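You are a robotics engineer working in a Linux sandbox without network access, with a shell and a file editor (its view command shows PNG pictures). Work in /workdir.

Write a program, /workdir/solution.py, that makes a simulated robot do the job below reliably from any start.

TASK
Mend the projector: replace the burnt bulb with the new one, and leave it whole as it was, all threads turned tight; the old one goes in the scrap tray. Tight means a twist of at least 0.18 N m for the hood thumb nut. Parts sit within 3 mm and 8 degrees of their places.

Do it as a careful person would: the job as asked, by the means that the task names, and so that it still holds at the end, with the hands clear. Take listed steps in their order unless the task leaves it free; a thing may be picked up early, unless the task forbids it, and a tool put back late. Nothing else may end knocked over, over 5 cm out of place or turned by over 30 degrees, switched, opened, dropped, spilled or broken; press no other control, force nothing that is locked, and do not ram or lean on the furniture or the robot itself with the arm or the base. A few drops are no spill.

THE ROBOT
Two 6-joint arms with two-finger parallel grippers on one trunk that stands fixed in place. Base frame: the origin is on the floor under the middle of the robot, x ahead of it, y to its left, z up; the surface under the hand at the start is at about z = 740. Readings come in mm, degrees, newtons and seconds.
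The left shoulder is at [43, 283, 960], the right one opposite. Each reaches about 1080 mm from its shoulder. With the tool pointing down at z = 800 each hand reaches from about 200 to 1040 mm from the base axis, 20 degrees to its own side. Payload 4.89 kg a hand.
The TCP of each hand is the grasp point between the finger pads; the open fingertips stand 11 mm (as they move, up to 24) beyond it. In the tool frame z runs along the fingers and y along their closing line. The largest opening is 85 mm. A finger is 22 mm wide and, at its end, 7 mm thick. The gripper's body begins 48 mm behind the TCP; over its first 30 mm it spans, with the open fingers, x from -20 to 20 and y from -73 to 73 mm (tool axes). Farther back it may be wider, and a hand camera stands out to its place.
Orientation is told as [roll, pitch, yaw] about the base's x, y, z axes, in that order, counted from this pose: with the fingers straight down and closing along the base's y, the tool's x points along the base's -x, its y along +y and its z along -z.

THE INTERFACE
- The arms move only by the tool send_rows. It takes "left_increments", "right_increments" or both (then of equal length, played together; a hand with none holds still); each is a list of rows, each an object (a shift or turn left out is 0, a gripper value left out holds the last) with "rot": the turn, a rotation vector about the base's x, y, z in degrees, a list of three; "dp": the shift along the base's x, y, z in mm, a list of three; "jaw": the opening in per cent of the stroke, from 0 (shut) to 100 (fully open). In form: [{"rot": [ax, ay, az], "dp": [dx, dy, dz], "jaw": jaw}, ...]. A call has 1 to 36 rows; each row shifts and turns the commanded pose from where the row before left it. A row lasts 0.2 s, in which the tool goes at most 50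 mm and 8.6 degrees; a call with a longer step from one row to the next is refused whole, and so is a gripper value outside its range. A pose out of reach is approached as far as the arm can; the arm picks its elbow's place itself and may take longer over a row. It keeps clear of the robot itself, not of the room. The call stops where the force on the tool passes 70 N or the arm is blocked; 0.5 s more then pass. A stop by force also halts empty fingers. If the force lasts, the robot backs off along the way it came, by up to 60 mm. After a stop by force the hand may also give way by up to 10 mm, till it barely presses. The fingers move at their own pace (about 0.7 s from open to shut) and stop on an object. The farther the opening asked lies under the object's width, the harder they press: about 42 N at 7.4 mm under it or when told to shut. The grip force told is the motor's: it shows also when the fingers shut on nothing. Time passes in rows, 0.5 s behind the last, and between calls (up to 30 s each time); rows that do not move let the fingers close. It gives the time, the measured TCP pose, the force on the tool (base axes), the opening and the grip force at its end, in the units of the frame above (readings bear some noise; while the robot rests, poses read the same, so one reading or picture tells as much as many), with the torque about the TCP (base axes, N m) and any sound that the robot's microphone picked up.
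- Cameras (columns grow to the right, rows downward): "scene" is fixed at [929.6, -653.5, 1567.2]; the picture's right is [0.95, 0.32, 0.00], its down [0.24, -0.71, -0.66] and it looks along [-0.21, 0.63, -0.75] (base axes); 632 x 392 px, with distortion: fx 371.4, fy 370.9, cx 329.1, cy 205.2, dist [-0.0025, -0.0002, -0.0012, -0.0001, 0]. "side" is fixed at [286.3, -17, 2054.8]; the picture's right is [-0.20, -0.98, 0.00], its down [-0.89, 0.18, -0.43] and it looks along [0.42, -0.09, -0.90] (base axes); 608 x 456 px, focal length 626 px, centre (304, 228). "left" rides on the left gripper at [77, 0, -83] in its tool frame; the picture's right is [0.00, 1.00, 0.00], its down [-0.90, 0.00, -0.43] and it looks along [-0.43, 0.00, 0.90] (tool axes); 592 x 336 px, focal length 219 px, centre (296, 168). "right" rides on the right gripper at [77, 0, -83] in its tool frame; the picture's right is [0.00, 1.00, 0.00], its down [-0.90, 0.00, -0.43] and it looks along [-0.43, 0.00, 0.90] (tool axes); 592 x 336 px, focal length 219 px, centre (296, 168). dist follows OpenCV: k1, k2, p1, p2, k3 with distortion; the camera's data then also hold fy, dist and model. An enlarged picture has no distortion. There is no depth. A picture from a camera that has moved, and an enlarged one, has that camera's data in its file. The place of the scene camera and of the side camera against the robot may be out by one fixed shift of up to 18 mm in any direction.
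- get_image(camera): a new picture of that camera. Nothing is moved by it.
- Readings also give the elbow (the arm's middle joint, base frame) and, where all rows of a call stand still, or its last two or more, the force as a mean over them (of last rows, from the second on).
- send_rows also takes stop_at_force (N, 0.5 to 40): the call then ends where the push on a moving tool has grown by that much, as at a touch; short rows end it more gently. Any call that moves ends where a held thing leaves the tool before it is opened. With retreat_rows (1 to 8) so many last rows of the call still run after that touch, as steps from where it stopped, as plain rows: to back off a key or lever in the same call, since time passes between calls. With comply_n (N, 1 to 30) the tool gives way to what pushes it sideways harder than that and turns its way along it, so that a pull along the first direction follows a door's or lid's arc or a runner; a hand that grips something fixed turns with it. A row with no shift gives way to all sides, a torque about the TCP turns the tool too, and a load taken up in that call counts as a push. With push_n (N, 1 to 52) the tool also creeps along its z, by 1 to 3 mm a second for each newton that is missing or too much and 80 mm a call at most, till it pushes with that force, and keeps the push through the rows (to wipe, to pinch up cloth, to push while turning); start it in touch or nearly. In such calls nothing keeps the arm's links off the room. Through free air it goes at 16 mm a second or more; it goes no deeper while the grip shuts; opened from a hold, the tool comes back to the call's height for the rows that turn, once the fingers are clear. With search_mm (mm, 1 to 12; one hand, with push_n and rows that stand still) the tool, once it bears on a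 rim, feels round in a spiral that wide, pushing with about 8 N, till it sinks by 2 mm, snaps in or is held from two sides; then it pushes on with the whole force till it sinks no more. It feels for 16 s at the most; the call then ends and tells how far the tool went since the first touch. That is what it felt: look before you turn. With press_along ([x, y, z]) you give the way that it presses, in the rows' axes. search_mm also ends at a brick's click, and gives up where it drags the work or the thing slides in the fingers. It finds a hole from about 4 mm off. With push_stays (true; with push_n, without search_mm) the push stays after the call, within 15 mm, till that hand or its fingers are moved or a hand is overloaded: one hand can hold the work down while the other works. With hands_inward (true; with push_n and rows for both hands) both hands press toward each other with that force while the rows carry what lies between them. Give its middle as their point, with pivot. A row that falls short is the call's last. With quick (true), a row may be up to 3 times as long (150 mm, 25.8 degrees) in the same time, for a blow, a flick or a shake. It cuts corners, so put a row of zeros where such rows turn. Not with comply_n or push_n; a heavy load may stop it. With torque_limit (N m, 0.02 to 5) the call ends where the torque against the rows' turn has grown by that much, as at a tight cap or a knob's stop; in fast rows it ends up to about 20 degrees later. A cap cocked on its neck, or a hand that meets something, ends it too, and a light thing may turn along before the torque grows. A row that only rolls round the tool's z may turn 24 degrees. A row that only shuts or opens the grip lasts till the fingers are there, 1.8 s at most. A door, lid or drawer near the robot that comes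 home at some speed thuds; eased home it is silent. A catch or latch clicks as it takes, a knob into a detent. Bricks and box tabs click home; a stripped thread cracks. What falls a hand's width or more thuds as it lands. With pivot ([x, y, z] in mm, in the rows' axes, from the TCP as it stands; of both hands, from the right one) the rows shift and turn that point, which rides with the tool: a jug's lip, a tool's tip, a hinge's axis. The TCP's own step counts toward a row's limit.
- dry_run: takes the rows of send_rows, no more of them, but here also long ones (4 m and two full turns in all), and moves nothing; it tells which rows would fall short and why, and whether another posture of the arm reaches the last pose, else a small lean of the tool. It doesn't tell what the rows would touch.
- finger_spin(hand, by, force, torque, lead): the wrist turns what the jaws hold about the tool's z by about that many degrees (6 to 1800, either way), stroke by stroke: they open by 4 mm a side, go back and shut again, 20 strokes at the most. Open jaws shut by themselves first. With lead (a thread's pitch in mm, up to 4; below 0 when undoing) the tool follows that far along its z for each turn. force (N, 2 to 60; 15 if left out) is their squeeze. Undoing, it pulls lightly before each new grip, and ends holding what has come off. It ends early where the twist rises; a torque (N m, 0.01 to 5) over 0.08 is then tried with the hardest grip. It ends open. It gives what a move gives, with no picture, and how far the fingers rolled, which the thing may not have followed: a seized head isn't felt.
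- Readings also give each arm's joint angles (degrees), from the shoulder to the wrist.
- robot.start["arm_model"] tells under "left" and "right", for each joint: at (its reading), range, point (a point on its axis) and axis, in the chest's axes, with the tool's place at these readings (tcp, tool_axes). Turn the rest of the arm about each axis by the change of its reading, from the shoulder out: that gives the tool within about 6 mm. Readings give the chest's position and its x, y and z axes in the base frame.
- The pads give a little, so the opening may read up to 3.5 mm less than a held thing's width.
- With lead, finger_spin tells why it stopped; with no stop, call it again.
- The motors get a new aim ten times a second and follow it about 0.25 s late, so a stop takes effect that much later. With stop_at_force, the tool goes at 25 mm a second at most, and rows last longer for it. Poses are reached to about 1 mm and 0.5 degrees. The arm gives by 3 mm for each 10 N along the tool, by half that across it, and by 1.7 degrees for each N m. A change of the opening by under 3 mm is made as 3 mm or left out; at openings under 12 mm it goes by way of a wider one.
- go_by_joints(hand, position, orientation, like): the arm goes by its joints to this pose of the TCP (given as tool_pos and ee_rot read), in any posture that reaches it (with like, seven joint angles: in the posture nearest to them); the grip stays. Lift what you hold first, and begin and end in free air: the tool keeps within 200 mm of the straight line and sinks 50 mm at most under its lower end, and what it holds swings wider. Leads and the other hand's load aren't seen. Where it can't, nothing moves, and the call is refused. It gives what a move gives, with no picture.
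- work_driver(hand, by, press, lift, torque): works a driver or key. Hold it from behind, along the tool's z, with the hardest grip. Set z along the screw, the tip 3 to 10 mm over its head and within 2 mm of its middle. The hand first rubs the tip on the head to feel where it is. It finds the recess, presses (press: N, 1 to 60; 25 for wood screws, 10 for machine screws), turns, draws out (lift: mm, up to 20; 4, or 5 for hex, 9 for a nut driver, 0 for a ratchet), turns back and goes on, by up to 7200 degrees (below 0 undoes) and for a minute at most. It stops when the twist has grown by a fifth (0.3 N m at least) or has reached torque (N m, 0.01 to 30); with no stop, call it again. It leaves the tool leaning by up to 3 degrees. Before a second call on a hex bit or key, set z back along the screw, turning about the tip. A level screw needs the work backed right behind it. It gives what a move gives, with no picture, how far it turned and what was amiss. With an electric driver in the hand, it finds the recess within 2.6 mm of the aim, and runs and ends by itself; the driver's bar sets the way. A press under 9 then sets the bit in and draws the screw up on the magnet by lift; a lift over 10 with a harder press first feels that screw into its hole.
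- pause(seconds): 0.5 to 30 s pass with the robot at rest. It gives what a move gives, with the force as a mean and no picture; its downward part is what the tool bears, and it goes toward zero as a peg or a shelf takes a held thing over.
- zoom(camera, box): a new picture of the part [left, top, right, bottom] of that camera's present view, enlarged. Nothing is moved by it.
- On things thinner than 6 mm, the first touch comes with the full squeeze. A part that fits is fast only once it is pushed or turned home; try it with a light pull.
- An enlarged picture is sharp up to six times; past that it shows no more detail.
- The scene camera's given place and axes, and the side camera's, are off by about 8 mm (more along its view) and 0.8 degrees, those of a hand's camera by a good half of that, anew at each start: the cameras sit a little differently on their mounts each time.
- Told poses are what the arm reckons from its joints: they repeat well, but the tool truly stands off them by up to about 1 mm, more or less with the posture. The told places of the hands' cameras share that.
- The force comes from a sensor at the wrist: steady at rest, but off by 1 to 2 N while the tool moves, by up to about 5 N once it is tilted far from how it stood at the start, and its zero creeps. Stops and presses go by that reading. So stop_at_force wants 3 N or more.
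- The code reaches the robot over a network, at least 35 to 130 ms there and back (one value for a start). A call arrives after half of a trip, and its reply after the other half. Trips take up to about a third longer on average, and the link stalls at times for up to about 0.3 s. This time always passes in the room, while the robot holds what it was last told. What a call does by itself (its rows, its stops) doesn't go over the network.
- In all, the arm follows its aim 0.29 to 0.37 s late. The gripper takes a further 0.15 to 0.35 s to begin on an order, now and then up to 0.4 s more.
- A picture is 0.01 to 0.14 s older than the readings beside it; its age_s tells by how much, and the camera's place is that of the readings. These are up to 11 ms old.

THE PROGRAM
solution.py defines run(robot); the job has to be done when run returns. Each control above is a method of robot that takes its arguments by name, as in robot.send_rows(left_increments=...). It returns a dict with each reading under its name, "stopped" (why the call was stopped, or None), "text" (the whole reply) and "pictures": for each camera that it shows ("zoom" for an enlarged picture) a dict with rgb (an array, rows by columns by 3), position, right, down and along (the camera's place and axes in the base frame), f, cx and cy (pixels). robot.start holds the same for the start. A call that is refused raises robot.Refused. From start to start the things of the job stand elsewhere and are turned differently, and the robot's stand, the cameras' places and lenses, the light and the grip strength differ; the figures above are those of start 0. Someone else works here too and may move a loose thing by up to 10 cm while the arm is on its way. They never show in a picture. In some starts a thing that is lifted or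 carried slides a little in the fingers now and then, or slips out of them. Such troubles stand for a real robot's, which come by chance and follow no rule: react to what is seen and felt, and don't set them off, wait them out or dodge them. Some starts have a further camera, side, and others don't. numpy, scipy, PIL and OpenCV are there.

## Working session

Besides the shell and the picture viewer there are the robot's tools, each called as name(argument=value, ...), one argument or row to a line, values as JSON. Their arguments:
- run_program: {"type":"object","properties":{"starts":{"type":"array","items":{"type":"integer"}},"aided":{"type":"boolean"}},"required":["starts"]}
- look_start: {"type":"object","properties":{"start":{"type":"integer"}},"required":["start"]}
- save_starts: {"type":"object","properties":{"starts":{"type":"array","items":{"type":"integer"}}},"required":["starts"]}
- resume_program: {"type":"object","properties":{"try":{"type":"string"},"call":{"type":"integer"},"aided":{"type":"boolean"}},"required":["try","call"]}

Start 0 reads:
time: 0.0
left_tool_pos: [512.5, 227.7, 1117.2]
left_ee_rot: [0.0, 0.0, 0.1]
left_wrist_force: [0.0, -0.1, 0.2]
left_wrist_torque: [0.02, 0.02, 0.0]
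left_finger_gap: 85.2
left_finger_force: 0.0
left_joint angles: [7.2, -2.4, 0.0, 96.1, 93.7, 90.0, 7.3]
left_elbow: [41.0, 414.9, 1384.8]
right_tool_pos: [653.0, -389.0, 1110.4]
right_ee_rot: [-0.1, 0.0, 0.0]
right_wrist_force: [0.0, 0.3, 0.0]
right_wrist_torque: [-0.04, 0.0, 0.01]
right_finger_gap: 85.2
right_finger_force: 0.1
right_joint angles: [-10.0, 11.8, 0.0, 81.6, 93.5, 90.1, -10.0]
right_elbow: [147.0, -428.0, 1376.0]
chest position: [-0.2, -0.2, 959.9]
chest axes: [[1.0, 0.0, 0.0], [0.0, 1.0, 0.0], [0.0, 0.0, 1.0]]
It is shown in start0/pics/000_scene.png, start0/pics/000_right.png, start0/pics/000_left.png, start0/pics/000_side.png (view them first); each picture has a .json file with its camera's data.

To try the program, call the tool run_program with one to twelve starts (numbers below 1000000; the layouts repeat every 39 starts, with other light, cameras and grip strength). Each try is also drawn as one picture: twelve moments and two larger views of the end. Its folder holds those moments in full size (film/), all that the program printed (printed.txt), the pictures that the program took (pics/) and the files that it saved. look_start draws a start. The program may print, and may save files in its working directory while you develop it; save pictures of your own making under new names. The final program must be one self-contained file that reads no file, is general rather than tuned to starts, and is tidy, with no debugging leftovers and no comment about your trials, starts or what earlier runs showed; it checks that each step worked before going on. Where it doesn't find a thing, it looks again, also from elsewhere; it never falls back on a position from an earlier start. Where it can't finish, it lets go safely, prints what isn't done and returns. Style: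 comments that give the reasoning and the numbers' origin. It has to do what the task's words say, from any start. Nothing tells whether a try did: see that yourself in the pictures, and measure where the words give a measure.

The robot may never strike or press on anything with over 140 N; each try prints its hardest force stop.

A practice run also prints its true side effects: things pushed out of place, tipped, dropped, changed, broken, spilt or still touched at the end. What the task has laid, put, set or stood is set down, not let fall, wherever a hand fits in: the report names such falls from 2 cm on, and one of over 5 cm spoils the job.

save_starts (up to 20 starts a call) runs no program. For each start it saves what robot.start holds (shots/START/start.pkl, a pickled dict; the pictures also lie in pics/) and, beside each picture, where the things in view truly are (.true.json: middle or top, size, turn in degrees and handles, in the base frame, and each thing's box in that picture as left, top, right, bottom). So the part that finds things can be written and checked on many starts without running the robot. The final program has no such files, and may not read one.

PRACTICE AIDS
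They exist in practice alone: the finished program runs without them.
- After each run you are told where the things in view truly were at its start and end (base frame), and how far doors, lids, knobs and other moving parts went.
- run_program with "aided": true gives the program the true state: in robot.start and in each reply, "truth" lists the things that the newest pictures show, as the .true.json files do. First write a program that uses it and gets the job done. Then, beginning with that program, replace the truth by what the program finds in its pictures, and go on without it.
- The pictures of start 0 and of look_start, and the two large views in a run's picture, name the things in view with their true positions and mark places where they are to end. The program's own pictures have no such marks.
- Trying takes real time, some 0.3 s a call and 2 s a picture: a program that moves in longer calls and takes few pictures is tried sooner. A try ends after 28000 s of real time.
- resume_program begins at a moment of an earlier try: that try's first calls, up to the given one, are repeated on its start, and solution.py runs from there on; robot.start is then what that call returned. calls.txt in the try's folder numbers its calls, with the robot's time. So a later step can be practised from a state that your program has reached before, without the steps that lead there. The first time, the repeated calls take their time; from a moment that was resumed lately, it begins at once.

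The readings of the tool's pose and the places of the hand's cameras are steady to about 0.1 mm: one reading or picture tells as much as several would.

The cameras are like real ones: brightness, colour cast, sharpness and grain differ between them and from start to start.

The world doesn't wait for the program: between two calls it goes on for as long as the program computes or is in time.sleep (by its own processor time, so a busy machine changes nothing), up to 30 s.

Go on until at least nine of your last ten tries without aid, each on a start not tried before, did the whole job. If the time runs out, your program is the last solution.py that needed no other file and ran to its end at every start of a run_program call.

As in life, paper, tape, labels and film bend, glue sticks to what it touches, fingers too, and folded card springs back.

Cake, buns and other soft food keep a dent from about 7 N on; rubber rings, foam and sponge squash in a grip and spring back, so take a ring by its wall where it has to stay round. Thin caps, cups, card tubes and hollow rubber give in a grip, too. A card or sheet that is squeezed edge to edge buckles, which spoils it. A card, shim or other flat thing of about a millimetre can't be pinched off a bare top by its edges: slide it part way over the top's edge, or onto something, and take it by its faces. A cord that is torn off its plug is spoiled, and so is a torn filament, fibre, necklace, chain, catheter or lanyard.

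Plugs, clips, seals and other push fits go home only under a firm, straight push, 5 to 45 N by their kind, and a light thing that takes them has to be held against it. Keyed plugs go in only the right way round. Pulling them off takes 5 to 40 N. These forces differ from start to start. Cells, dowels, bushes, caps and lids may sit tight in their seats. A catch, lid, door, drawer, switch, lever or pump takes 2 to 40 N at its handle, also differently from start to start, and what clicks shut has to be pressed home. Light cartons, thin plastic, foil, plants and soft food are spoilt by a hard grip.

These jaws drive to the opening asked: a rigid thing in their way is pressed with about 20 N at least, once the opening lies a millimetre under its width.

```bash
cd /workdir; ls -laR . | head -50; cat start0/pics/*.json; nproc; free -g
```

```text
.:
total 16
drwxr-xr-x  4 agent agent 4096 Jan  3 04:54 .
drwxr-xr-x 22 root  root  4096 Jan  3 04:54 ..
drwxr-xr-x  2 agent agent 4096 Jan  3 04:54 pics
drwxr-xr-x  3 agent agent 4096 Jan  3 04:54 start0

./pics:
total 8
drwxr-xr-x 2 agent agent 4096 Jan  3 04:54 .
drwxr-xr-x 4 agent agent 4096 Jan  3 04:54 ..

./start0:
total 12
drwxr-xr-x 3 agent agent 4096 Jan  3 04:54 .
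drwxr-xr-x 4 agent agent 4096 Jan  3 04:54 ..
drwxr-xr-x 2 agent agent 4096 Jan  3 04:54 pics

./start0/pics:
total 1268
drwxr-xr-x 2 agent agent   4096 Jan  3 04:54 .
drwxr-xr-x 3 agent agent   4096 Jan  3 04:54 ..
-rw-r--r-- 1 agent agent    190 Jan  1  1970 000_left.json
-rw-r--r-- 1 agent agent 236618 Jan  1  1970 000_left.png
-rw-r--r-- 1 agent agent    195 Jan  1  1970 000_right.json
-rw-r--r-- 1 agent agent 262361 Jan  1  1970 000_right.png
-rw-r--r-- 1 agent agent    274 Jan  1  1970 000_scene.json
-rw-r--r-- 1 agent agent 352371 Jan  1  1970 000_scene.png
-rw-r--r-- 1 agent agent    197 Jan  1  1970 000_side.json
-rw-r--r-- 1 agent agent 412691 Jan  1  1970 000_side.png
{"position": [436.3, 228.5, 1199.9], "right": [0.0004, 1.0, -0.0], "down": [0.9018, -0.0004, 0.432], "along": [0.432, -0.0002, -0.9018], "f": 218.6, "cx": 296.0, "cy": 168.0, "age_s": 0.077}{"position": [576.4, -389.7, 1192.8], "right": [0.0009, 1.0, -0.0021], "down": [0.9018, 0.0001, 0.4322], "along": [0.4322, -0.0022, -0.9018], "f": 218.6, "cx": 296.0, "cy": 168.0, "age_s": 0.082}{"position": [929.6, -653.5, 1567.2], "right": [0.9486, 0.3163, 0.0], "down": [0.2371, -0.711, -0.662], "along": [-0.2094, 0.628, -0.7495], "f": 371.4, "cx": 329.1, "cy": 205.2, "fy": 370.9, "dist": [-0.0025, -0.0002, -0.0012, -0.0001, 0], "model": "radial", "age_s": 0.063}{"position": [286.3, -17.0, 2054.8], "right": [-0.1996, -0.9799, 0.0], "down": [-0.8857, 0.1804, -0.4277], "along": [0.4191, -0.0854, -0.9039], "f": 626.4, "cx": 304.0, "cy": 228.0, "age_s": 0.077}2
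               total        used        free      shared  buff/cache   available
Mem:               3           0           3           0           0           3
Swap:              0           0           0
```

View /workdir/start0/pics/000_scene.png

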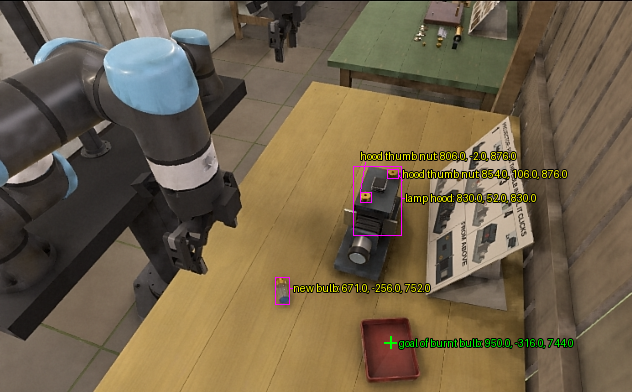

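View /workdir/start0/pics/000_right.png

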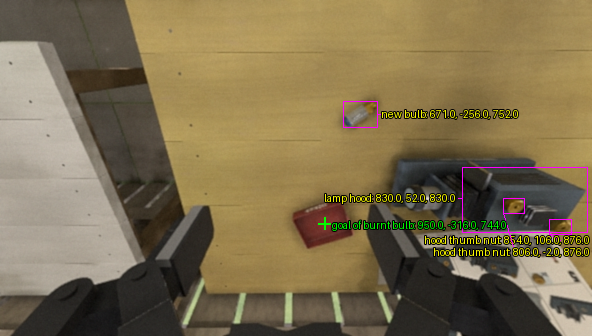

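View /workdir/start0/pics/000_left.png

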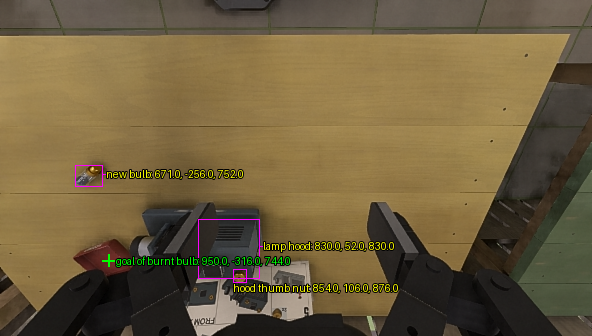

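View /workdir/start0/pics/000_side.png

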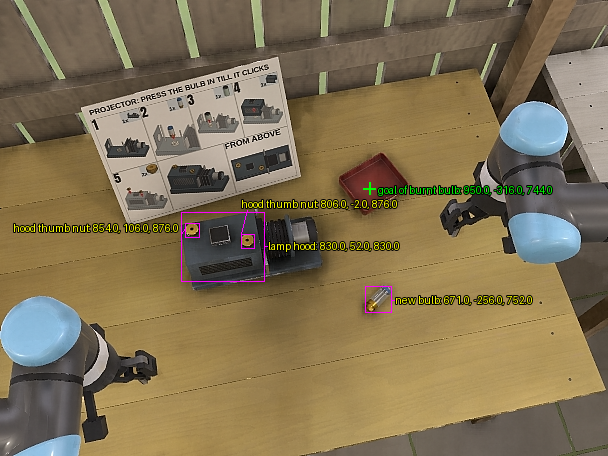

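save_starts(
  starts=[0,1,2,3,4,5,6,7,8,9,10,11,12,13,14,15,16,17,18,19],
)

```text
shots/0: start.pkl, pics/000_scene.true.json, pics/000_right.true.json, pics/000_left.true.json, pics/000_side.true.json
shots/1: start.pkl, pics/000_scene.true.json, pics/000_right.true.json, pics/000_left.true.json, pics/000_side.true.json
shots/2: start.pkl, pics/000_scene.true.json, pics/000_right.true.json, pics/000_left.true.json, pics/000_side.true.json
shots/3: start.pkl, pics/000_scene.true.json, pics/000_right.true.json, pics/000_left.true.json, pics/000_side.true.json
shots/4: start.pkl, pics/000_scene.true.json, pics/000_right.true.json, pics/000_left.true.json, pics/000_side.true.json
shots/5: start.pkl, pics/000_scene.true.json, pics/000_right.true.json, pics/000_left.true.json, pics/000_side.true.json
shots/6: start.pkl, pics/000_scene.true.json, pics/000_right.true.json, pics/000_left.true.json, pics/000_side.true.json
shots/7: start.pkl, pics/000_scene.true.json, pics/000_right.true.json, pics/000_left.true.json, pics/000_side.true.json
shots/8: start.pkl, pics/000_scene.true.json, pics/000_right.true.json, pics/000_left.true.json, pics/000_side.true.json
shots/9: start.pkl, pics/000_scene.true.json, pics/000_right.true.json, pics/000_left.true.json, pics/000_side.true.json
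shots/10: start.pkl, pics/000_scene.true.json, pics/000_right.true.json, pics/000_left.true.json, pics/000_side.true.json
shots/11: start.pkl, pics/000_scene.true.json, pics/000_right.true.json, pics/000_left.true.json, pics/000_side.true.json
shots/12: start.pkl, pics/000_scene.true.json, pics/000_right.true.json, pics/000_left.true.json, pics/000_side.true.json
shots/13: start.pkl, pics/000_scene.true.json, pics/000_right.true.json, pics/000_left.true.json, pics/000_side.true.json
shots/14: start.pkl, pics/000_scene.true.json, pics/000_right.true.json, pics/000_left.true.json, pics/000_side.true.json
shots/15: start.pkl, pics/000_scene.true.json, pics/000_right.true.json, pics/000_left.true.json, pics/000_side.true.json
shots/16: start.pkl, pics/000_scene.true.json, pics/000_right.true.json, pics/000_left.true.json, pics/000_side.true.json
shots/17: start.pkl, pics/000_scene.true.json, pics/000_right.true.json, pics/000_left.true.json, pics/000_side.true.json
shots/18: start.pkl, pics/000_scene.true.json, pics/000_right.true.json, pics/000_left.true.json, pics/000_side.true.json
shots/19: start.pkl, pics/000_scene.true.json, pics/000_right.true.json, pics/000_left.true.json, pics/000_side.true.json
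```

```bash
cd /workdir; cat > solution.py <<'E'
def run(robot):
    print({k:v for k,v in robot.start.items() if k!='pictures'})
    r=robot.zoom(camera='side', box=[75,50,305,225])
    print(r['text'])
    r=robot.zoom(camera='side', box=[85,90,185,170])
    r=robot.zoom(camera='side', box=[185,65,285,145])
    r=robot.zoom(camera='side', box=[105,145,205,225])
    r=robot.zoom(camera='side', box=[200,120,300,200])
    r=robot.zoom(camera='side', box=[170,190,335,310])
    r=robot.zoom(camera='side', box=[345,275,410,325])
    r=robot.zoom(camera='scene', box=[310,155,430,290])
    r=robot.zoom(camera='scene', box=[250,265,320,315])
E
```

```text
(no output)
```

run_program(
  starts=[0],
  aided=true,
)

```text
start 0: the program ran to its end; ended at 1 s after 9 calls; force stops 0; side effects: none; picture: runs/002_start0/film.png
truly, at the start (base frame, mm): lamp hood middle [830.0, 52.0, 830.0], turned -90.0 degrees; new bulb middle [671.0, -256.0, 752.0], turned -125.0 degrees; hood thumb nut middle [854.0, 106.0, 876.0], turned -90.0 degrees; hood thumb nut middle [806.0, -2.0, 876.0], turned -90.0 degrees; scrap tray top [950.0, -316.0, 744.0], turned -68.0 degrees
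truly, at the end (base frame, mm): lamp hood middle [830.0, 52.0, 830.0], turned -90.0 degrees; new bulb middle [671.0, -256.0, 752.0], turned -125.0 degrees; hood thumb nut middle [854.0, 106.0, 876.0], turned -90.0 degrees; hood thumb nut middle [806.0, -2.0, 876.0], turned -90.0 degrees; scrap tray top [950.0, -316.0, 744.0], turned -68.0 degrees
ee_rot': [-0.1, 0.0, 0.0], 'right_wrist_force': [0.0, 0.3, 0.0], 'right_wrist_torque': [-0.04, 0.0, 0.01], 'right_finger_gap': 85.2, 'right_finger_force': 0.1, 'right_joint angles': [-10.0, 11.8, 0.0, 81.6, 93.5, 90.1, -10.0], 'right_elbow': [147.0, -428.0, 1376.0], 'chest position': [-0.2, -0.2, 959.9], 'chest axes': [[1.0, 0.0, 0.0], [0.0, 1.0, 0.0], [0.0, 0.0, 1.0]], 'truth': [{'name': 'lamp hood', 'centre': [830.0, 52.0, 830.0], 'size': [156.0, 94.0, 115.0], 'yaw': -90.0, 'tilt': 0, 'foot_top_z': [773.0, 888.0]}, {'name': 'new bulb', 'centre': [671.0, -256.0, 752.0], 'size': [25.0, 25.0, 68.0], 'yaw': -125.0, 'tilt': 90, 'foot_top_z': [740.0, 765.0]}, {'name': 'hood thumb nut', 'centre': [854.0, 106.0, 876.0], 'size': [26.0, 26.0, 18.0], 'yaw': -90.0, 'tilt': 0, 'foot_top_z': [867.0, 885.0]}, {'name': 'hood thumb nut', 'centre': [806.0, -2.0, 876.0], 'size': [26.0, 26.0, 18.0], 'yaw': -90.0, 'tilt': 0, 'foot_top_z': [867.0, 885.0]}, {'name': 'scrap tray', 'top': [950.0, -316.0, 744.0], 'size': [124.0, 104.0], 'yaw': -68.0}], 'arm_model': {'left': {'at': [7.24, -2.43, 0.01, 96.12, 93.72, 90.03, 7.3], 'range': [[-170.0, 170.0], [-95.0, 112.0], [0.0, 0.0], [2.0, 164.0], [-66.0, 273.0], [-170.0, 170.0], [-175.0, 175.0]], 'point': [[60.0, 420.0, 0.0], [42.6, 283.1, 0.0], [42.6, 283.1, 0.0], [41.3, 415.3, 424.6], [429.3, 366.0, 399.3], [413.3, 240.0, 399.3], [512.6, 227.5, 299.4]], 'axis': [[0.0, 0.0, -1.0], [0.126, 0.992, 0.0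], [0.0, 0.0, 0.0], [0.126, 0.992, 0.0], [-0.126, -0.992, 0.0], [0.992, -0.126, 0.0003], [-0.0004, -0.0005, 1.0]], 'slides': [False, False, False, False, False, False, False], 'tcp': [512.6, 227.6, 157.3], 'tool_axes': [[-1.0, -0.0011, -0.0004], [-0.0011, 1.0, 0.0005], [0.0004, 0.0005, -1.0]]}, 'right': {'at': [-10.01, 11.84, 0.0, 81.63, 93.51, 90.09, -10.02], 'range': [[-170.0, 170.0], [-95.0, 112.0], [0.0, 0.0], [2.0, 164.0], [-66.0, 273.0], [-170.0, 170.0], [-175.0, 175.0]], 'point': [[60.0, -420.0, 0.0], [84.0, -284.1, 0.0], [84.0, -284.1, 0.0], [147.1, -428.3, 416.0], [532.4, -496.2, 392.3], [554.5, -371.2, 392.3], [653.0, -388.7, 292.3]], 'axis': [[0.0, 0.0, 1.0], [0.1738, 0.9848, 0.0], [0.0, 0.0, 0.0], [0.1738, 0.9848, 0.0], [-0.1738, -0.9848, 0.0], [-0.9848, 0.1738, -0.0008], [0.0005, -0.0017, -1.0]], 'slides': [False, False, False, False, False, False, False], 'tcp': [653.1, -389.0, 150.3], 'tool_axes': [[-1.0, -0.0002, -0.0005], [-0.0002, 1.0, -0.0017], [0.0005, -0.0017, -1.0]]}}}
2.61 times; it has an f, cx and cy of its own
```

```bash
cd /workdir; ls -R runs | head -60; cat runs/002_start0/calls.txt; cat shots/0/pics/000_side.true.json; python3 -c "
import pickle
s=pickle.load(open('shots/0/start.pkl','rb'))
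print(s.keys()); print(s['text'])
print({k:(v if k!='rgb' else v.shape) for k,v in s['pictures']['scene'].items()})
"; python3 -V; python3 -c "import cv2,scipy,numpy;print(cv2.__version__,scipy.__version__,numpy.__version__)"; pip list 2>/dev/null
```

```text
runs:
002_start0

runs/002_start0:
calls.txt
film
film.png
pics
printed.txt
solution.py

runs/002_start0/film:
00_0s.png
01_0s.png
02_0s.png
03_0s.png
04_0s.png
05_0s.png
06_1s.png
07_1s.png
08_1s.png
09_1s.png
10_1s.png
11_1s.png

runs/002_start0/pics:
000_left.json
000_left.png
000_right.json
000_right.png
000_scene.json
000_scene.png
000_side.json
000_side.png
001_zoom.json
001_zoom.png
002_zoom.json
002_zoom.png
003_zoom.json
003_zoom.png
004_zoom.json
004_zoom.png
005_zoom.json
005_zoom.png
006_zoom.json
006_zoom.png
007_zoom.json
007_zoom.png
008_zoom.json
008_zoom.png
009_zoom.json
009_zoom.png
1 0.1 s zoom
2 0.1 s zoom
3 0.2 s zoom
4 0.2 s zoom
5 0.3 s zoom
6 0.3 s zoom
7 0.4 s zoom
8 0.5 s zoom
9 0.5 s zoom
{"time_s": 0.0, "things": [{"name": "lamp hood", "centre": [830.0, 52.0, 830.0], "size": [156.0, 94.0, 115.0], "yaw": -90.0, "tilt": 0, "foot_top_z": [773.0, 888.0], "box": [181, 212, 264, 281]}, {"name": "new bulb", "centre": [671.0, -256.0, 752.0], "size": [25.0, 25.0, 68.0], "yaw": -125.0, "tilt": 90, "foot_top_z": [740.0, 765.0], "box": [365, 286, 391, 312]}, {"name": "hood thumb nut", "centre": [854.0, 106.0, 876.0], "size": [26.0, 26.0, 18.0], "yaw": -90.0, "tilt": 0, "foot_top_z": [867.0, 885.0], "box": [185, 223, 199, 237]}, {"name": "hood thumb nut", "centre": [806.0, -2.0, 876.0], "size": [26.0, 26.0, 18.0], "yaw": -90.0, "tilt": 0, "foot_top_z": [867.0, 885.0], "box": [241, 234, 254, 248]}, {"name": "scrap tray", "top": [950.0, -316.0, 744.0], "size": [124.0, 104.0], "yaw": -68.0}]}dict_keys(['stopped',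 'text', 'time', 'left_tool_pos', 'left_ee_rot', 'left_wrist_force', 'left_wrist_torque', 'left_finger_gap', 'left_finger_force', 'left_joint angles', 'left_elbow', 'right_tool_pos', 'right_ee_rot', 'right_wrist_force', 'right_wrist_torque', 'right_finger_gap', 'right_finger_force', 'right_joint angles', 'right_elbow', 'chest position', 'chest axes', 'pictures', 'arm_model'])
time: 0.0
left_tool_pos: [512.5, 227.7, 1117.2]
left_ee_rot: [0.0, 0.0, 0.1]
left_wrist_force: [0.0, -0.1, 0.2]
left_wrist_torque: [0.02, 0.02, 0.0]
left_finger_gap: 85.2
left_finger_force: 0.0
left_joint angles: [7.2, -2.4, 0.0, 96.1, 93.7, 90.0, 7.3]
left_elbow: [41.0, 414.9, 1384.8]
right_tool_pos: [653.0, -389.0, 1110.4]
right_ee_rot: [-0.1, 0.0, 0.0]
right_wrist_force: [0.0, 0.3, 0.0]
right_wrist_torque: [-0.04, 0.0, 0.01]
right_finger_gap: 85.2
right_finger_force: 0.1
right_joint angles: [-10.0, 11.8, 0.0, 81.6, 93.5, 90.1, -10.0]
right_elbow: [147.0, -428.0, 1376.0]
chest position: [-0.2, -0.2, 959.9]
chest axes: [[1.0, 0.0, 0.0], [0.0, 1.0, 0.0], [0.0, 0.0, 1.0]]
{'position': array([ 929.6, -653.5, 1567.2]), 'right': array([0.9486, 0.3163, 0.    ]), 'down': array([ 0.2371, -0.711 , -0.662 ]), 'along': array([-0.2094,  0.628 , -0.7495]), 'f': 371.4, 'cx': 329.1, 'cy': 205.2, 'fy': 370.9, 'dist': array([-0.0025, -0.0002, -0.0012, -0.0001,  0.    ]), 'model': 'radial', 'age_s': 0.063, 'rgb': (392, 632, 3)}
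Python 3.13.15
4.12.0 1.16.1 2.3.5
```

View /workdir/runs/002_start0/pics/001_zoom.png

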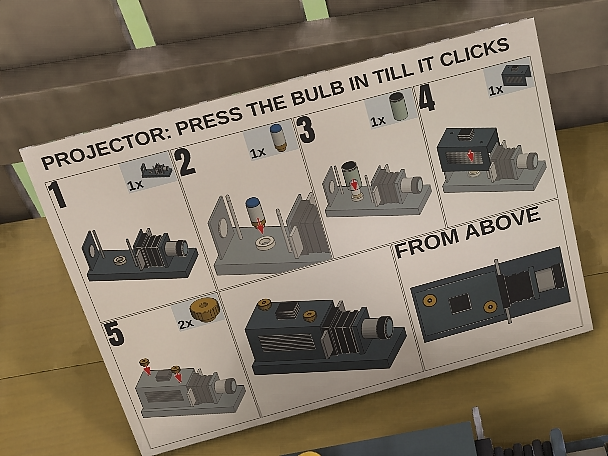

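```bash
cd /workdir; mkdir -p dev tmp; cat > dev/mont.py <<'E'
import sys,cv2,numpy as np
def mont(ims,cols,w=None,labels=None):
    if w: ims=[cv2.resize(i,(w,int(i.shape[0]*w/i.shape[1])),interpolation=cv2.INTER_AREA if w<i.shape[1] else cv2.INTER_CUBIC) for i in ims]
    H=max(i.shape[0] for i in ims);W=max(i.shape[1] for i in ims)
    rows=(len(ims)+cols-1)//cols
    o=np.zeros((rows*H,cols*W,3),np.uint8)
    for k,i in enumerate(ims):
        y,x=k//cols*H,k%cols*W
        o[y:y+i.shape[0],x:x+i.shape[1]]=i
        if labels: cv2.putText(o,str(labels[k]),(x+3,y+14),0,0.45,(0,255,255),1)
    return o
if __name__=='__main__':
    out,cols,w=sys.argv[1],int(sys.argv[2]),int(sys.argv[3])
    fs=sys.argv[4:]
    cv2.imwrite(out,mont([cv2.imread(f) for f in fs],cols,w or None,[f.replace('runs/','').replace('pics/','').replace('.png','') for f in fs]))
E
python3 dev/mont.py tmp/a.png 2 0 runs/002_start0/pics/00[2-5]_zoom.png;python3 dev/mont.py tmp/b.png 2 0 runs/002_start0/pics/00[6-9]_zoom.png
```

```text
(no output)
```

View /workdir/tmp/a.png

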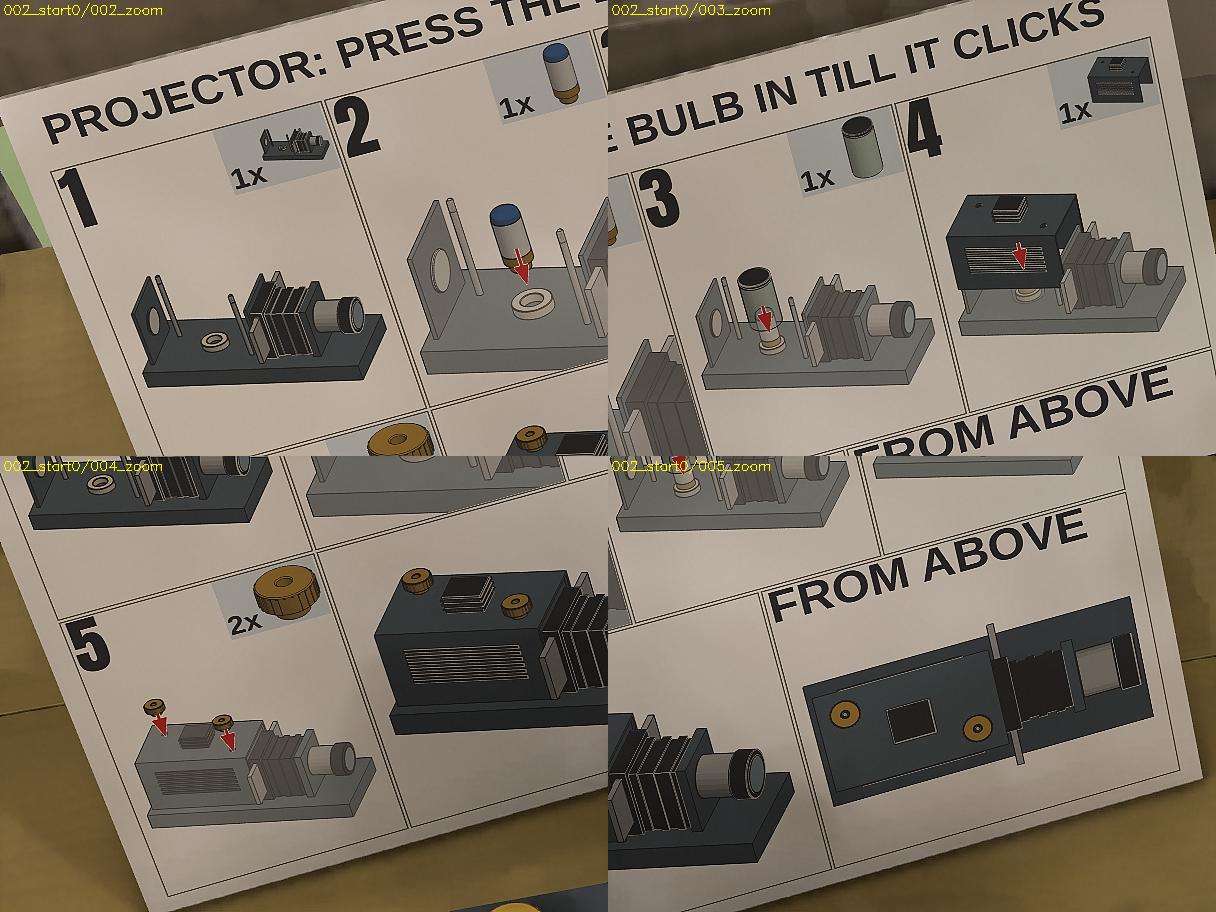

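View /workdir/tmp/b.png

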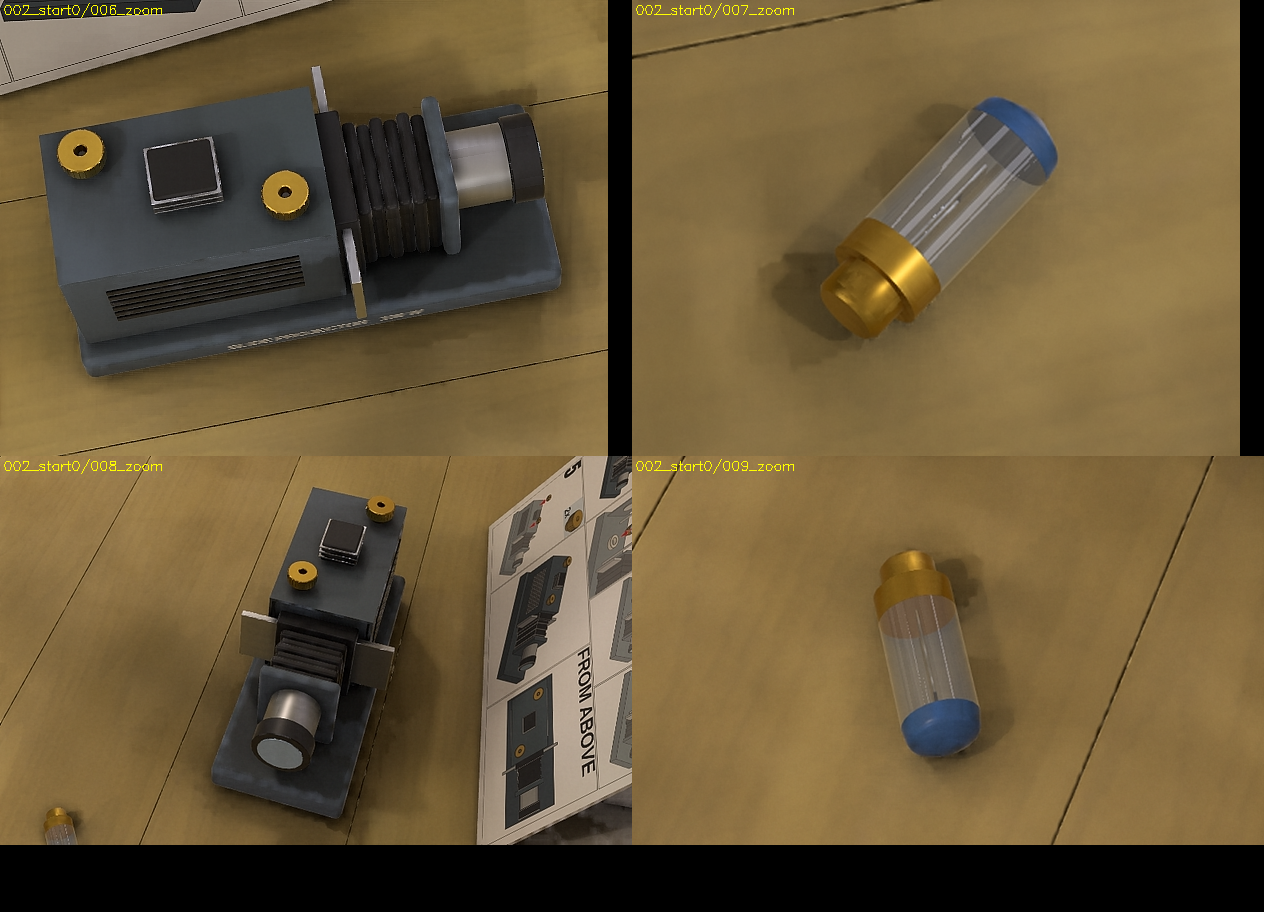

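```bash
cd /workdir; python3 dev/mont.py tmp/a.png 3 0 shots/{0,1,2,3,4,5,6,7,8}/pics/000_scene.png;python3 dev/mont.py tmp/b.png 3 0 shots/{9,10,11,12,13,14,15,16,17,18,19}/pics/000_scene.png
python3 - <<'E'
import json,glob,pickle
for s in range(20):
    st=pickle.load(open(f'shots/{s}/start.pkl','rb'))
    th={}
    for f in glob.glob(f'shots/{s}/pics/*.true.json'):
        for t in json.load(open(f))['things']:
            th[(t['name'],tuple(t.get('centre',t.get('top'))))]=t
    print('==',s,list(st['pictures']),st['left_tool_pos'],st['right_tool_pos'],st['chest position'],{k:(v['rgb'].shape[:2],v['f']) for k,v in st['pictures'].items()}, st['pictures']['scene']['position'])
    for k,t in sorted(th.items()): print('   ',k,t['size'],t['yaw'],t.get('tilt'),t.get('foot_top_z'))
E
```

```text
== 0 ['scene', 'right', 'left', 'side'] [512.5, 227.7, 1117.2] [653.0, -389.0, 1110.4] [-0.2, -0.2, 959.9] {'scene': ((392, 632), 371.4), 'right': ((336, 592), 218.6), 'left': ((336, 592), 218.6), 'side': ((456, 608), 626.4)} [ 929.6 -653.5 1567.2]
    ('hood thumb nut', (806.0, -2.0, 876.0)) [26.0, 26.0, 18.0] -90.0 0 [867.0, 885.0]
    ('hood thumb nut', (854.0, 106.0, 876.0)) [26.0, 26.0, 18.0] -90.0 0 [867.0, 885.0]
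    ('lamp hood', (830.0, 52.0, 830.0)) [156.0, 94.0, 115.0] -90.0 0 [773.0, 888.0]
    ('new bulb', (671.0, -256.0, 752.0)) [25.0, 25.0, 68.0] -125.0 90 [740.0, 765.0]
    ('scrap tray', (950.0, -316.0, 744.0)) [124.0, 104.0] -68.0 None None
== 1 ['scene', 'right', 'left', 'side'] [604.0, 358.5, 1093.8] [549.1, -111.1, 1138.5] [0.0, 0.1, 959.9] {'scene': ((392, 632), 541.4), 'right': ((336, 592), 218.6), 'left': ((336, 592), 218.6), 'side': ((456, 608), 626.4)} [ 693.2  698.7 1447.4]
    ('hood thumb nut', (856.0, 148.0, 876.0)) [26.0, 26.0, 18.0] -90.0 0 [867.0, 885.0]
    ('hood thumb nut', (904.0, 256.0, 876.0)) [26.0, 26.0, 18.0] -90.0 0 [867.0, 885.0]
    ('lamp hood', (880.0, 202.0, 830.0)) [156.0, 94.0, 115.0] -90.0 0 [773.0, 888.0]
    ('new bulb', (752.0, 101.0, 752.0)) [25.0, 25.0, 68.0] 153.0 90 [740.0, 765.0]
    ('scrap tray', (907.0, -106.0, 744.0)) [124.0, 104.0] -83.0 None None
== 2 ['scene', 'right', 'left', 'side'] [647.1, 371.8, 1089.3] [593.7, -185.6, 1067.4] [0.0, -0.1, 960.1] {'scene': ((392, 632), 392.0), 'right': ((336, 592), 218.6), 'left': ((336, 592), 218.6), 'side': ((456, 608), 592.3)} [1070.1 -475.9 1574.6]
    ('hood thumb nut', (806.0, 98.0, 876.0)) [26.0, 26.0, 18.0] -90.0 0 [867.0, 885.0]
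    ('hood thumb nut', (854.0, 206.0, 876.0)) [26.0, 26.0, 18.0] -90.0 0 [867.0, 885.0]
    ('lamp hood', (830.0, 152.0, 830.0)) [156.0, 94.0, 115.0] -90.0 0 [773.0, 888.0]
    ('new bulb', (670.0, 15.0, 752.0)) [25.0, 25.0, 68.0] 66.0 90 [740.0, 765.0]
    ('scrap tray', (858.0, -272.0, 744.0)) [124.0, 104.0] -61.0 None None
    ('scrap tray', (858.0, -272.0, 754.0)) [130.0, 110.0, 28.0] -61.0 0 [740.0, 768.0]
== 3 ['scene', 'right', 'left', 'side'] [649.8, 434.5, 1105.4] [552.6, -91.2, 1075.2] [0.2, 0.0, 960.1] {'scene': ((392, 632), 413.5), 'right': ((336, 592), 218.6), 'left': ((336, 592), 218.6), 'side': ((456, 608), 617.5)} [ 627.6 -554.9 1412.4]
    ('hood thumb nut', (806.0, 198.0, 876.0)) [26.0, 26.0, 18.0] -90.0 0 [867.0, 885.0]
    ('hood thumb nut', (854.0, 306.0, 876.0)) [26.0, 26.0, 18.0] -90.0 0 [867.0, 885.0]
    ('lamp hood', (830.0, 252.0, 830.0)) [156.0, 94.0, 115.0] -90.0 0 [773.0, 888.0]
    ('new bulb', (784.0, -122.0, 752.0)) [25.0, 25.0, 68.0] -83.0 90 [740.0, 765.0]
    ('scrap tray', (954.0, -152.0, 744.0)) [124.0, 104.0] -92.0 None None
== 4 ['scene', 'right', 'left', 'side'] [632.1, 326.3, 1092.6] [546.9, -122.8, 1085.5] [-0.1, 0.2, 960.2] {'scene': ((392, 632), 406.3), 'right': ((336, 592), 218.6), 'left': ((336, 592), 218.6), 'side': ((456, 608), 626.4)} [ 620.9 -594.8 1364.9]
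    ('hood thumb nut', (856.0, 148.0, 876.0)) [26.0, 26.0, 18.0] -90.0 0 [867.0, 885.0]
    ('hood thumb nut', (904.0, 256.0, 876.0)) [26.0, 26.0, 18.0] -90.0 0 [867.0, 885.0]
    ('lamp hood', (880.0, 202.0, 830.0)) [156.0, 94.0, 115.0] -90.0 0 [773.0, 888.0]
    ('new bulb', (710.0, -35.0, 752.0)) [25.0, 25.0, 68.0] -171.0 90 [740.0, 765.0]
    ('projector body', (880.0, 140.0, 809.0)) [290.0, 140.0, 139.0] -90.0 0 [740.0, 879.0]
    ('scrap tray', (913.0, -178.0, 744.0)) [124.0, 104.0] 10.0 None None
== 5 ['scene', 'right', 'left', 'side'] [616.6, 286.8, 1052.3] [531.2, -177.5, 1121.2] [0.0, 0.1, 959.9] {'scene': ((392, 632), 541.4), 'right': ((336, 592), 218.6), 'left': ((336, 592), 218.6), 'side': ((456, 608), 626.4)} [ 339.4 -887.5 1538.9]
    ('hood thumb nut', (806.0, 48.0, 876.0)) [26.0, 26.0, 18.0] -90.0 0 [867.0, 885.0]
    ('hood thumb nut', (854.0, 156.0, 876.0)) [26.0, 26.0, 18.0] -90.0 0 [867.0, 885.0]
    ('lamp hood', (830.0, 102.0, 830.0)) [156.0, 94.0, 115.0] -90.0 0 [773.0, 888.0]
    ('new bulb', (693.0, 38.0, 752.0)) [25.0, 25.0, 68.0] -135.0 90 [740.0, 765.0]
    ('projector body', (830.0, 40.0, 809.0)) [290.0, 140.0, 139.0] -90.0 0 [740.0, 879.0]
    ('scrap tray', (836.0, -230.0, 744.0)) [124.0, 104.0] -118.0 None None
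== 6 ['scene', 'right', 'left', 'side'] [542.1, 358.8, 1145.4] [536.4, -159.4, 1148.1] [0.1, -0.1, 960.0] {'scene': ((392, 632), 541.4), 'right': ((336, 592), 218.6), 'left': ((336, 592), 218.6), 'side': ((456, 608), 626.4)} [ 296.7  983.7 1551.4]
    ('hood thumb nut', (756.0, 198.0, 876.0)) [26.0, 26.0, 18.0] -90.0 0 [867.0, 885.0]
    ('hood thumb nut', (804.0, 306.0, 876.0)) [26.0, 26.0, 18.0] -90.0 0 [867.0, 885.0]
    ('lamp hood', (780.0, 252.0, 830.0)) [156.0, 94.0, 115.0] -90.0 0 [773.0, 888.0]
    ('new bulb', (712.0, -53.0, 752.0)) [25.0, 25.0, 68.0] -95.0 90 [740.0, 765.0]
    ('scrap tray', (846.0, -167.0, 744.0)) [124.0, 104.0] -56.0 None None
== 7 ['scene', 'right', 'left', 'side'] [641.2, 400.0, 1048.3] [547.8, -119.3, 1115.9] [0.1, 0.2, 959.9] {'scene': ((392, 632), 541.4), 'right': ((336, 592), 218.6), 'left': ((336, 592), 218.6), 'side': ((456, 608), 529.2)} [ 298.7  340.9 1628.7]
    ('hood thumb nut', (706.0, 148.0, 876.0)) [26.0, 26.0, 18.0] -90.0 0 [867.0, 885.0]
    ('hood thumb nut', (754.0, 256.0, 876.0)) [26.0, 26.0, 18.0] -90.0 0 [867.0, 885.0]
    ('lamp hood', (730.0, 202.0, 830.0)) [156.0, 94.0, 115.0] -90.0 0 [773.0, 888.0]
    ('leaflet', (965.0, 205.0, 873.0)) [420.0, 193.0, 265.0] -80.0 0 [740.0, 1005.0]
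    ('new bulb', (534.0, -56.0, 752.0)) [25.0, 25.0, 68.0] 100.0 90 [740.0, 765.0]
    ('projector body', (730.0, 140.0, 809.0)) [290.0, 140.0, 139.0] -90.0 0 [740.0, 879.0]
    ('scrap tray', (728.0, -233.0, 744.0)) [124.0, 104.0] -126.0 None None
    ('scrap tray', (728.0, -233.0, 754.0)) [130.0, 110.0, 28.0] -126.0 0 [740.0, 768.0]
== 8 ['scene', 'right', 'left', 'side'] [591.1, 387.9, 1098.1] [551.7, -98.7, 1072.5] [0.2, -0.0, 959.9] {'scene': ((392, 632), 541.4), 'right': ((336, 592), 218.6), 'left': ((336, 592), 218.6), 'side': ((456, 608), 535.2)} [ 506.3 -747.4 1746.6]
    ('hood thumb nut', (756.0, 148.0, 876.0)) [26.0, 26.0, 18.0] -90.0 0 [867.0, 885.0]
    ('hood thumb nut', (804.0, 256.0, 876.0)) [26.0, 26.0, 18.0] -90.0 0 [867.0, 885.0]
    ('lamp hood', (780.0, 202.0, 830.0)) [156.0, 94.0, 115.0] -90.0 0 [773.0, 888.0]
    ('new bulb', (673.0, -143.0, 752.0)) [25.0, 25.0, 68.0] 28.0 90 [740.0, 765.0]
    ('projector body', (780.0, 140.0, 809.0)) [290.0, 140.0, 139.0] -90.0 0 [740.0, 879.0]
    ('scrap tray', (896.0, -181.0, 744.0)) [124.0, 104.0] -61.0 None None
== 9 ['scene', 'right', 'left', 'side'] [654.1, 319.0, 1056.5] [531.5, -178.7, 1080.6] [0.0, 0.1, 960.0] {'scene': ((392, 632), 410.9), 'right': ((336, 592), 218.6), 'left': ((336, 592), 218.6), 'side': ((456, 608), 620.2)} [ 513.4 -468.1 1560.1]
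    ('hood thumb nut', (856.0, 98.0, 876.0)) [26.0, 26.0, 18.0] -90.0 0 [867.0, 885.0]
    ('hood thumb nut', (904.0, 206.0, 876.0)) [26.0, 26.0, 18.0] -90.0 0 [867.0, 885.0]
    ('lamp hood', (880.0, 152.0, 830.0)) [156.0, 94.0, 115.0] -90.0 0 [773.0, 888.0]
    ('new bulb', (910.0, -94.0, 752.0)) [25.0, 25.0, 68.0] -162.0 90 [740.0, 765.0]
    ('projector body', (880.0, 90.0, 809.0)) [290.0, 140.0, 139.0] -90.0 0 [740.0, 879.0]
    ('scrap tray', (877.0, -252.0, 744.0)) [124.0, 104.0] -84.0 None None
== 10 ['scene', 'right', 'left', 'side'] [541.2, 147.2, 1059.2] [511.3, -227.6, 1047.6] [0.0, -0.0, 960.0] {'scene': ((392, 632), 463.8), 'right': ((336, 592), 218.6), 'left': ((336, 592), 218.6), 'side': ((456, 608), 626.4)} [ 457.  -641.  1410.5]
    ('hood thumb nut', (706.0, -2.0, 876.0)) [26.0, 26.0, 18.0] -90.0 0 [867.0, 885.0]
    ('hood thumb nut', (754.0, 106.0, 876.0)) [26.0, 26.0, 18.0] -90.0 0 [867.0, 885.0]
    ('lamp hood', (730.0, 52.0, 830.0)) [156.0, 94.0, 115.0] -90.0 0 [773.0, 888.0]
    ('new bulb', (624.0, -194.0, 752.0)) [25.0, 25.0, 68.0] -84.0 90 [740.0, 765.0]
    ('projector body', (730.0, -10.0, 809.0)) [290.0, 140.0, 139.0] -90.0 0 [740.0, 879.0]
    ('scrap tray', (894.0, -256.0, 744.0)) [124.0, 104.0] -106.0 None None
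== 11 ['scene', 'right', 'left', 'side'] [542.1, 247.2, 1046.8] [587.1, -253.1, 1080.0] [0.1, -0.0, 960.0] {'scene': ((392, 632), 541.4), 'right': ((336, 592), 218.6), 'left': ((336, 592), 218.6), 'side': ((456, 608), 597.3)} [ 577.2  371.4 1650.4]
    ('hood thumb nut', (756.0, -2.0, 876.0)) [26.0, 26.0, 18.0] -90.0 0 [867.0, 885.0]
    ('hood thumb nut', (804.0, 106.0, 876.0)) [26.0, 26.0, 18.0] -90.0 0 [867.0, 885.0]
    ('lamp hood', (780.0, 52.0, 830.0)) [156.0, 94.0, 115.0] -90.0 0 [773.0, 888.0]
    ('new bulb', (895.0, -237.0, 752.0)) [25.0, 25.0, 68.0] 11.0 90 [740.0, 765.0]
    ('projector body', (780.0, -10.0, 809.0)) [290.0, 140.0, 139.0] -90.0 0 [740.0, 879.0]
    ('scrap tray', (772.0, -370.0, 744.0)) [124.0, 104.0] -68.0 None None
    ('scrap tray', (772.0, -370.0, 754.0)) [130.0, 110.0, 28.0] -68.0 0 [740.0, 768.0]
== 12 ['scene', 'right', 'left', 'side'] [505.5, 242.1, 1124.5] [550.9, -101.5, 1131.3] [-0.1, -0.2, 959.9] {'scene': ((392, 632), 515.3), 'right': ((336, 592), 218.6), 'left': ((336, 592), 218.6), 'side': ((456, 608), 626.4)} [ 291.9 -542.1 1387. ]
    ('hood thumb nut', (706.0, 98.0, 876.0)) [26.0, 26.0, 18.0] -90.0 0 [867.0, 885.0]
    ('hood thumb nut', (754.0, 206.0, 876.0)) [26.0, 26.0, 18.0] -90.0 0 [867.0, 885.0]
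    ('lamp hood', (730.0, 152.0, 830.0)) [156.0, 94.0, 115.0] -90.0 0 [773.0, 888.0]
    ('new bulb', (584.0, 148.0, 752.0)) [25.0, 25.0, 68.0] -158.0 90 [740.0, 765.0]
    ('projector body', (730.0, 90.0, 809.0)) [290.0, 140.0, 139.0] -90.0 0 [740.0, 879.0]
    ('scrap tray', (798.0, -194.0, 744.0)) [124.0, 104.0] -24.0 None None
== 13 ['scene', 'right', 'left', 'side'] [510.0, 232.7, 1113.8] [531.6, -178.5, 1070.9] [0.1, -0.0, 960.1] {'scene': ((392, 632), 384.2), 'right': ((336, 592), 218.6), 'left': ((336, 592), 218.6), 'side': ((456, 608), 626.4)} [ 468.5 -566.3 1483.4]
    ('hood thumb nut', (756.0, 48.0, 876.0)) [26.0, 26.0, 18.0] -90.0 0 [867.0, 885.0]
    ('hood thumb nut', (804.0, 156.0, 876.0)) [26.0, 26.0, 18.0] -90.0 0 [867.0, 885.0]
    ('lamp hood', (780.0, 102.0, 830.0)) [156.0, 94.0, 115.0] -90.0 0 [773.0, 888.0]
    ('new bulb', (891.0, -164.0, 752.0)) [25.0, 25.0, 68.0] -140.0 90 [740.0, 765.0]
    ('projector body', (780.0, 40.0, 809.0)) [290.0, 140.0, 139.0] -90.0 0 [740.0, 879.0]
    ('scrap tray', (681.0, -226.0, 744.0)) [124.0, 104.0] -34.0 None None
    ('scrap tray', (681.0, -226.0, 754.0)) [130.0, 110.0, 28.0] -34.0 0 [740.0, 768.0]
== 14 ['scene', 'right', 'left', 'side'] [600.6, 268.6, 1110.9] [535.9, -164.1, 1118.3] [0.2, -0.1, 959.9] {'scene': ((392, 632), 422.2), 'right': ((336, 592), 218.6), 'left': ((336, 592), 218.6), 'side': ((456, 608), 626.4)} [ 557.7 -683.9 1381. ]
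    ('hood thumb nut', (706.0, 48.0, 876.0)) [26.0, 26.0, 18.0] -90.0 0 [867.0, 885.0]
    ('hood thumb nut', (754.0, 156.0, 876.0)) [26.0, 26.0, 18.0] -90.0 0 [867.0, 885.0]
    ('lamp hood', (730.0, 102.0, 830.0)) [156.0, 94.0, 115.0] -90.0 0 [773.0, 888.0]
    ('new bulb', (570.0, 82.0, 752.0)) [25.0, 25.0, 68.0] -94.0 90 [740.0, 765.0]
    ('projector body', (730.0, 40.0, 809.0)) [290.0, 140.0, 139.0] -90.0 0 [740.0, 879.0]
    ('scrap tray', (843.0, -238.0, 744.0)) [124.0, 104.0] -97.0 None None
== 15 ['scene', 'right', 'left', 'side'] [597.8, 362.5, 1041.0] [549.2, -110.4, 1098.4] [0.0, 0.0, 960.0] {'scene': ((392, 632), 396.5), 'right': ((336, 592), 218.6), 'left': ((336, 592), 218.6), 'side': ((456, 608), 611.3)} [ 572.1 -519.5 1524.6]
    ('hood thumb nut', (806.0, 148.0, 876.0)) [26.0, 26.0, 18.0] -90.0 0 [867.0, 885.0]
    ('hood thumb nut', (854.0, 256.0, 876.0)) [26.0, 26.0, 18.0] -90.0 0 [867.0, 885.0]
    ('lamp hood', (830.0, 202.0, 830.0)) [156.0, 94.0, 115.0] -90.0 0 [773.0, 888.0]
    ('new bulb', (736.0, -68.0, 752.0)) [25.0, 25.0, 68.0] -130.0 90 [740.0, 765.0]
    ('projector body', (830.0, 140.0, 809.0)) [290.0, 140.0, 139.0] -90.0 0 [740.0, 879.0]
    ('scrap tray', (921.0, -222.0, 744.0)) [124.0, 104.0] -120.0 None None
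== 16 ['scene', 'right', 'left', 'side'] [547.4, 421.3, 1136.0] [555.5, -67.7, 1042.9] [0.0, 0.0, 960.0] {'scene': ((392, 632), 541.4), 'right': ((336, 592), 218.6), 'left': ((336, 592), 218.6), 'side': ((456, 608), 536.5)} [ 210.8 1300.4 1850.5]
    ('hood thumb nut', (756.0, 198.0, 876.0)) [26.0, 26.0, 18.0] -90.0 0 [867.0, 885.0]
    ('hood thumb nut', (804.0, 306.0, 876.0)) [26.0, 26.0, 18.0] -90.0 0 [867.0, 885.0]
    ('lamp hood', (780.0, 252.0, 830.0)) [156.0, 94.0, 115.0] -90.0 0 [773.0, 888.0]
    ('new bulb', (643.0, 69.0, 752.0)) [25.0, 25.0, 68.0] 178.0 90 [740.0, 765.0]
    ('projector body', (780.0, 190.0, 809.0)) [290.0, 140.0, 139.0] -90.0 0 [740.0, 879.0]
    ('scrap tray', (890.0, -167.0, 744.0)) [124.0, 104.0] -68.0 None None
== 17 ['scene', 'right', 'left', 'side'] [582.5, 223.3, 1061.2] [605.1, -306.4, 1079.7] [0.0, -0.1, 959.9] {'scene': ((392, 632), 541.4), 'right': ((336, 592), 218.6), 'left': ((336, 592), 218.6), 'side': ((456, 608), 515.6)} [ 609.9  860.4 1717.5]
    ('hood thumb nut', (856.0, 48.0, 876.0)) [26.0, 26.0, 18.0] -90.0 0 [867.0, 885.0]
    ('hood thumb nut', (904.0, 156.0, 876.0)) [26.0, 26.0, 18.0] -90.0 0 [867.0, 885.0]
    ('lamp hood', (880.0, 102.0, 830.0)) [156.0, 94.0, 115.0] -90.0 0 [773.0, 888.0]
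    ('new bulb', (757.0, -63.0, 752.0)) [25.0, 25.0, 68.0] -27.0 90 [740.0, 765.0]
    ('scrap tray', (868.0, -330.0, 744.0)) [124.0, 104.0] -89.0 None None
    ('scrap tray', (868.0, -330.0, 754.0)) [130.0, 110.0, 28.0] -89.0 0 [740.0, 768.0]
== 18 ['scene', 'right', 'left', 'side'] [553.3, 297.5, 1122.4] [544.1, -133.4, 1094.8] [-0.2, 0.3, 960.1] {'scene': ((392, 632), 521.5), 'right': ((336, 592), 218.6), 'left': ((336, 592), 218.6), 'side': ((456, 608), 626.4)} [ 643.   618.1 1466.2]
    ('hood thumb nut', (756.0, 98.0, 876.0)) [26.0, 26.0, 18.0] -90.0 0 [867.0, 885.0]
    ('hood thumb nut', (804.0, 206.0, 876.0)) [26.0, 26.0, 18.0] -90.0 0 [867.0, 885.0]
    ('lamp hood', (780.0, 152.0, 830.0)) [156.0, 94.0, 115.0] -90.0 0 [773.0, 888.0]
    ('new bulb', (639.0, 20.0, 752.0)) [25.0, 25.0, 68.0] 157.0 90 [740.0, 765.0]
    ('projector body', (780.0, 90.0, 809.0)) [290.0, 140.0, 139.0] -90.0 0 [740.0, 879.0]
    ('scrap tray', (870.0, -246.0, 744.0)) [124.0, 104.0] 81.0 None None
== 19 ['scene', 'right', 'left', 'side'] [524.6, 307.6, 1038.7] [548.4, -114.5, 1083.3] [0.0, 0.1, 960.1] {'scene': ((392, 632), 541.4), 'right': ((336, 592), 218.6), 'left': ((336, 592), 218.6), 'side': ((456, 608), 626.4)} [ 368.2 -812.  1609.8]
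    ('hood thumb nut', (806.0, 148.0, 876.0)) [26.0, 26.0, 18.0] -90.0 0 [867.0, 885.0]
    ('hood thumb nut', (854.0, 256.0, 876.0)) [26.0, 26.0, 18.0] -90.0 0 [867.0, 885.0]
    ('lamp hood', (830.0, 202.0, 830.0)) [156.0, 94.0, 115.0] -90.0 0 [773.0, 888.0]
    ('new bulb', (694.0, 65.0, 752.0)) [25.0, 25.0, 68.0] 111.0 90 [740.0, 765.0]
    ('projector body', (830.0, 140.0, 809.0)) [290.0, 140.0, 139.0] -90.0 0 [740.0, 879.0]
    ('scrap tray', (823.0, -166.0, 744.0)) [124.0, 104.0] 61.0 None None
    ('scrap tray', (823.0, -166.0, 754.0)) [130.0, 110.0, 28.0] 61.0 0 [740.0, 768.0]
```

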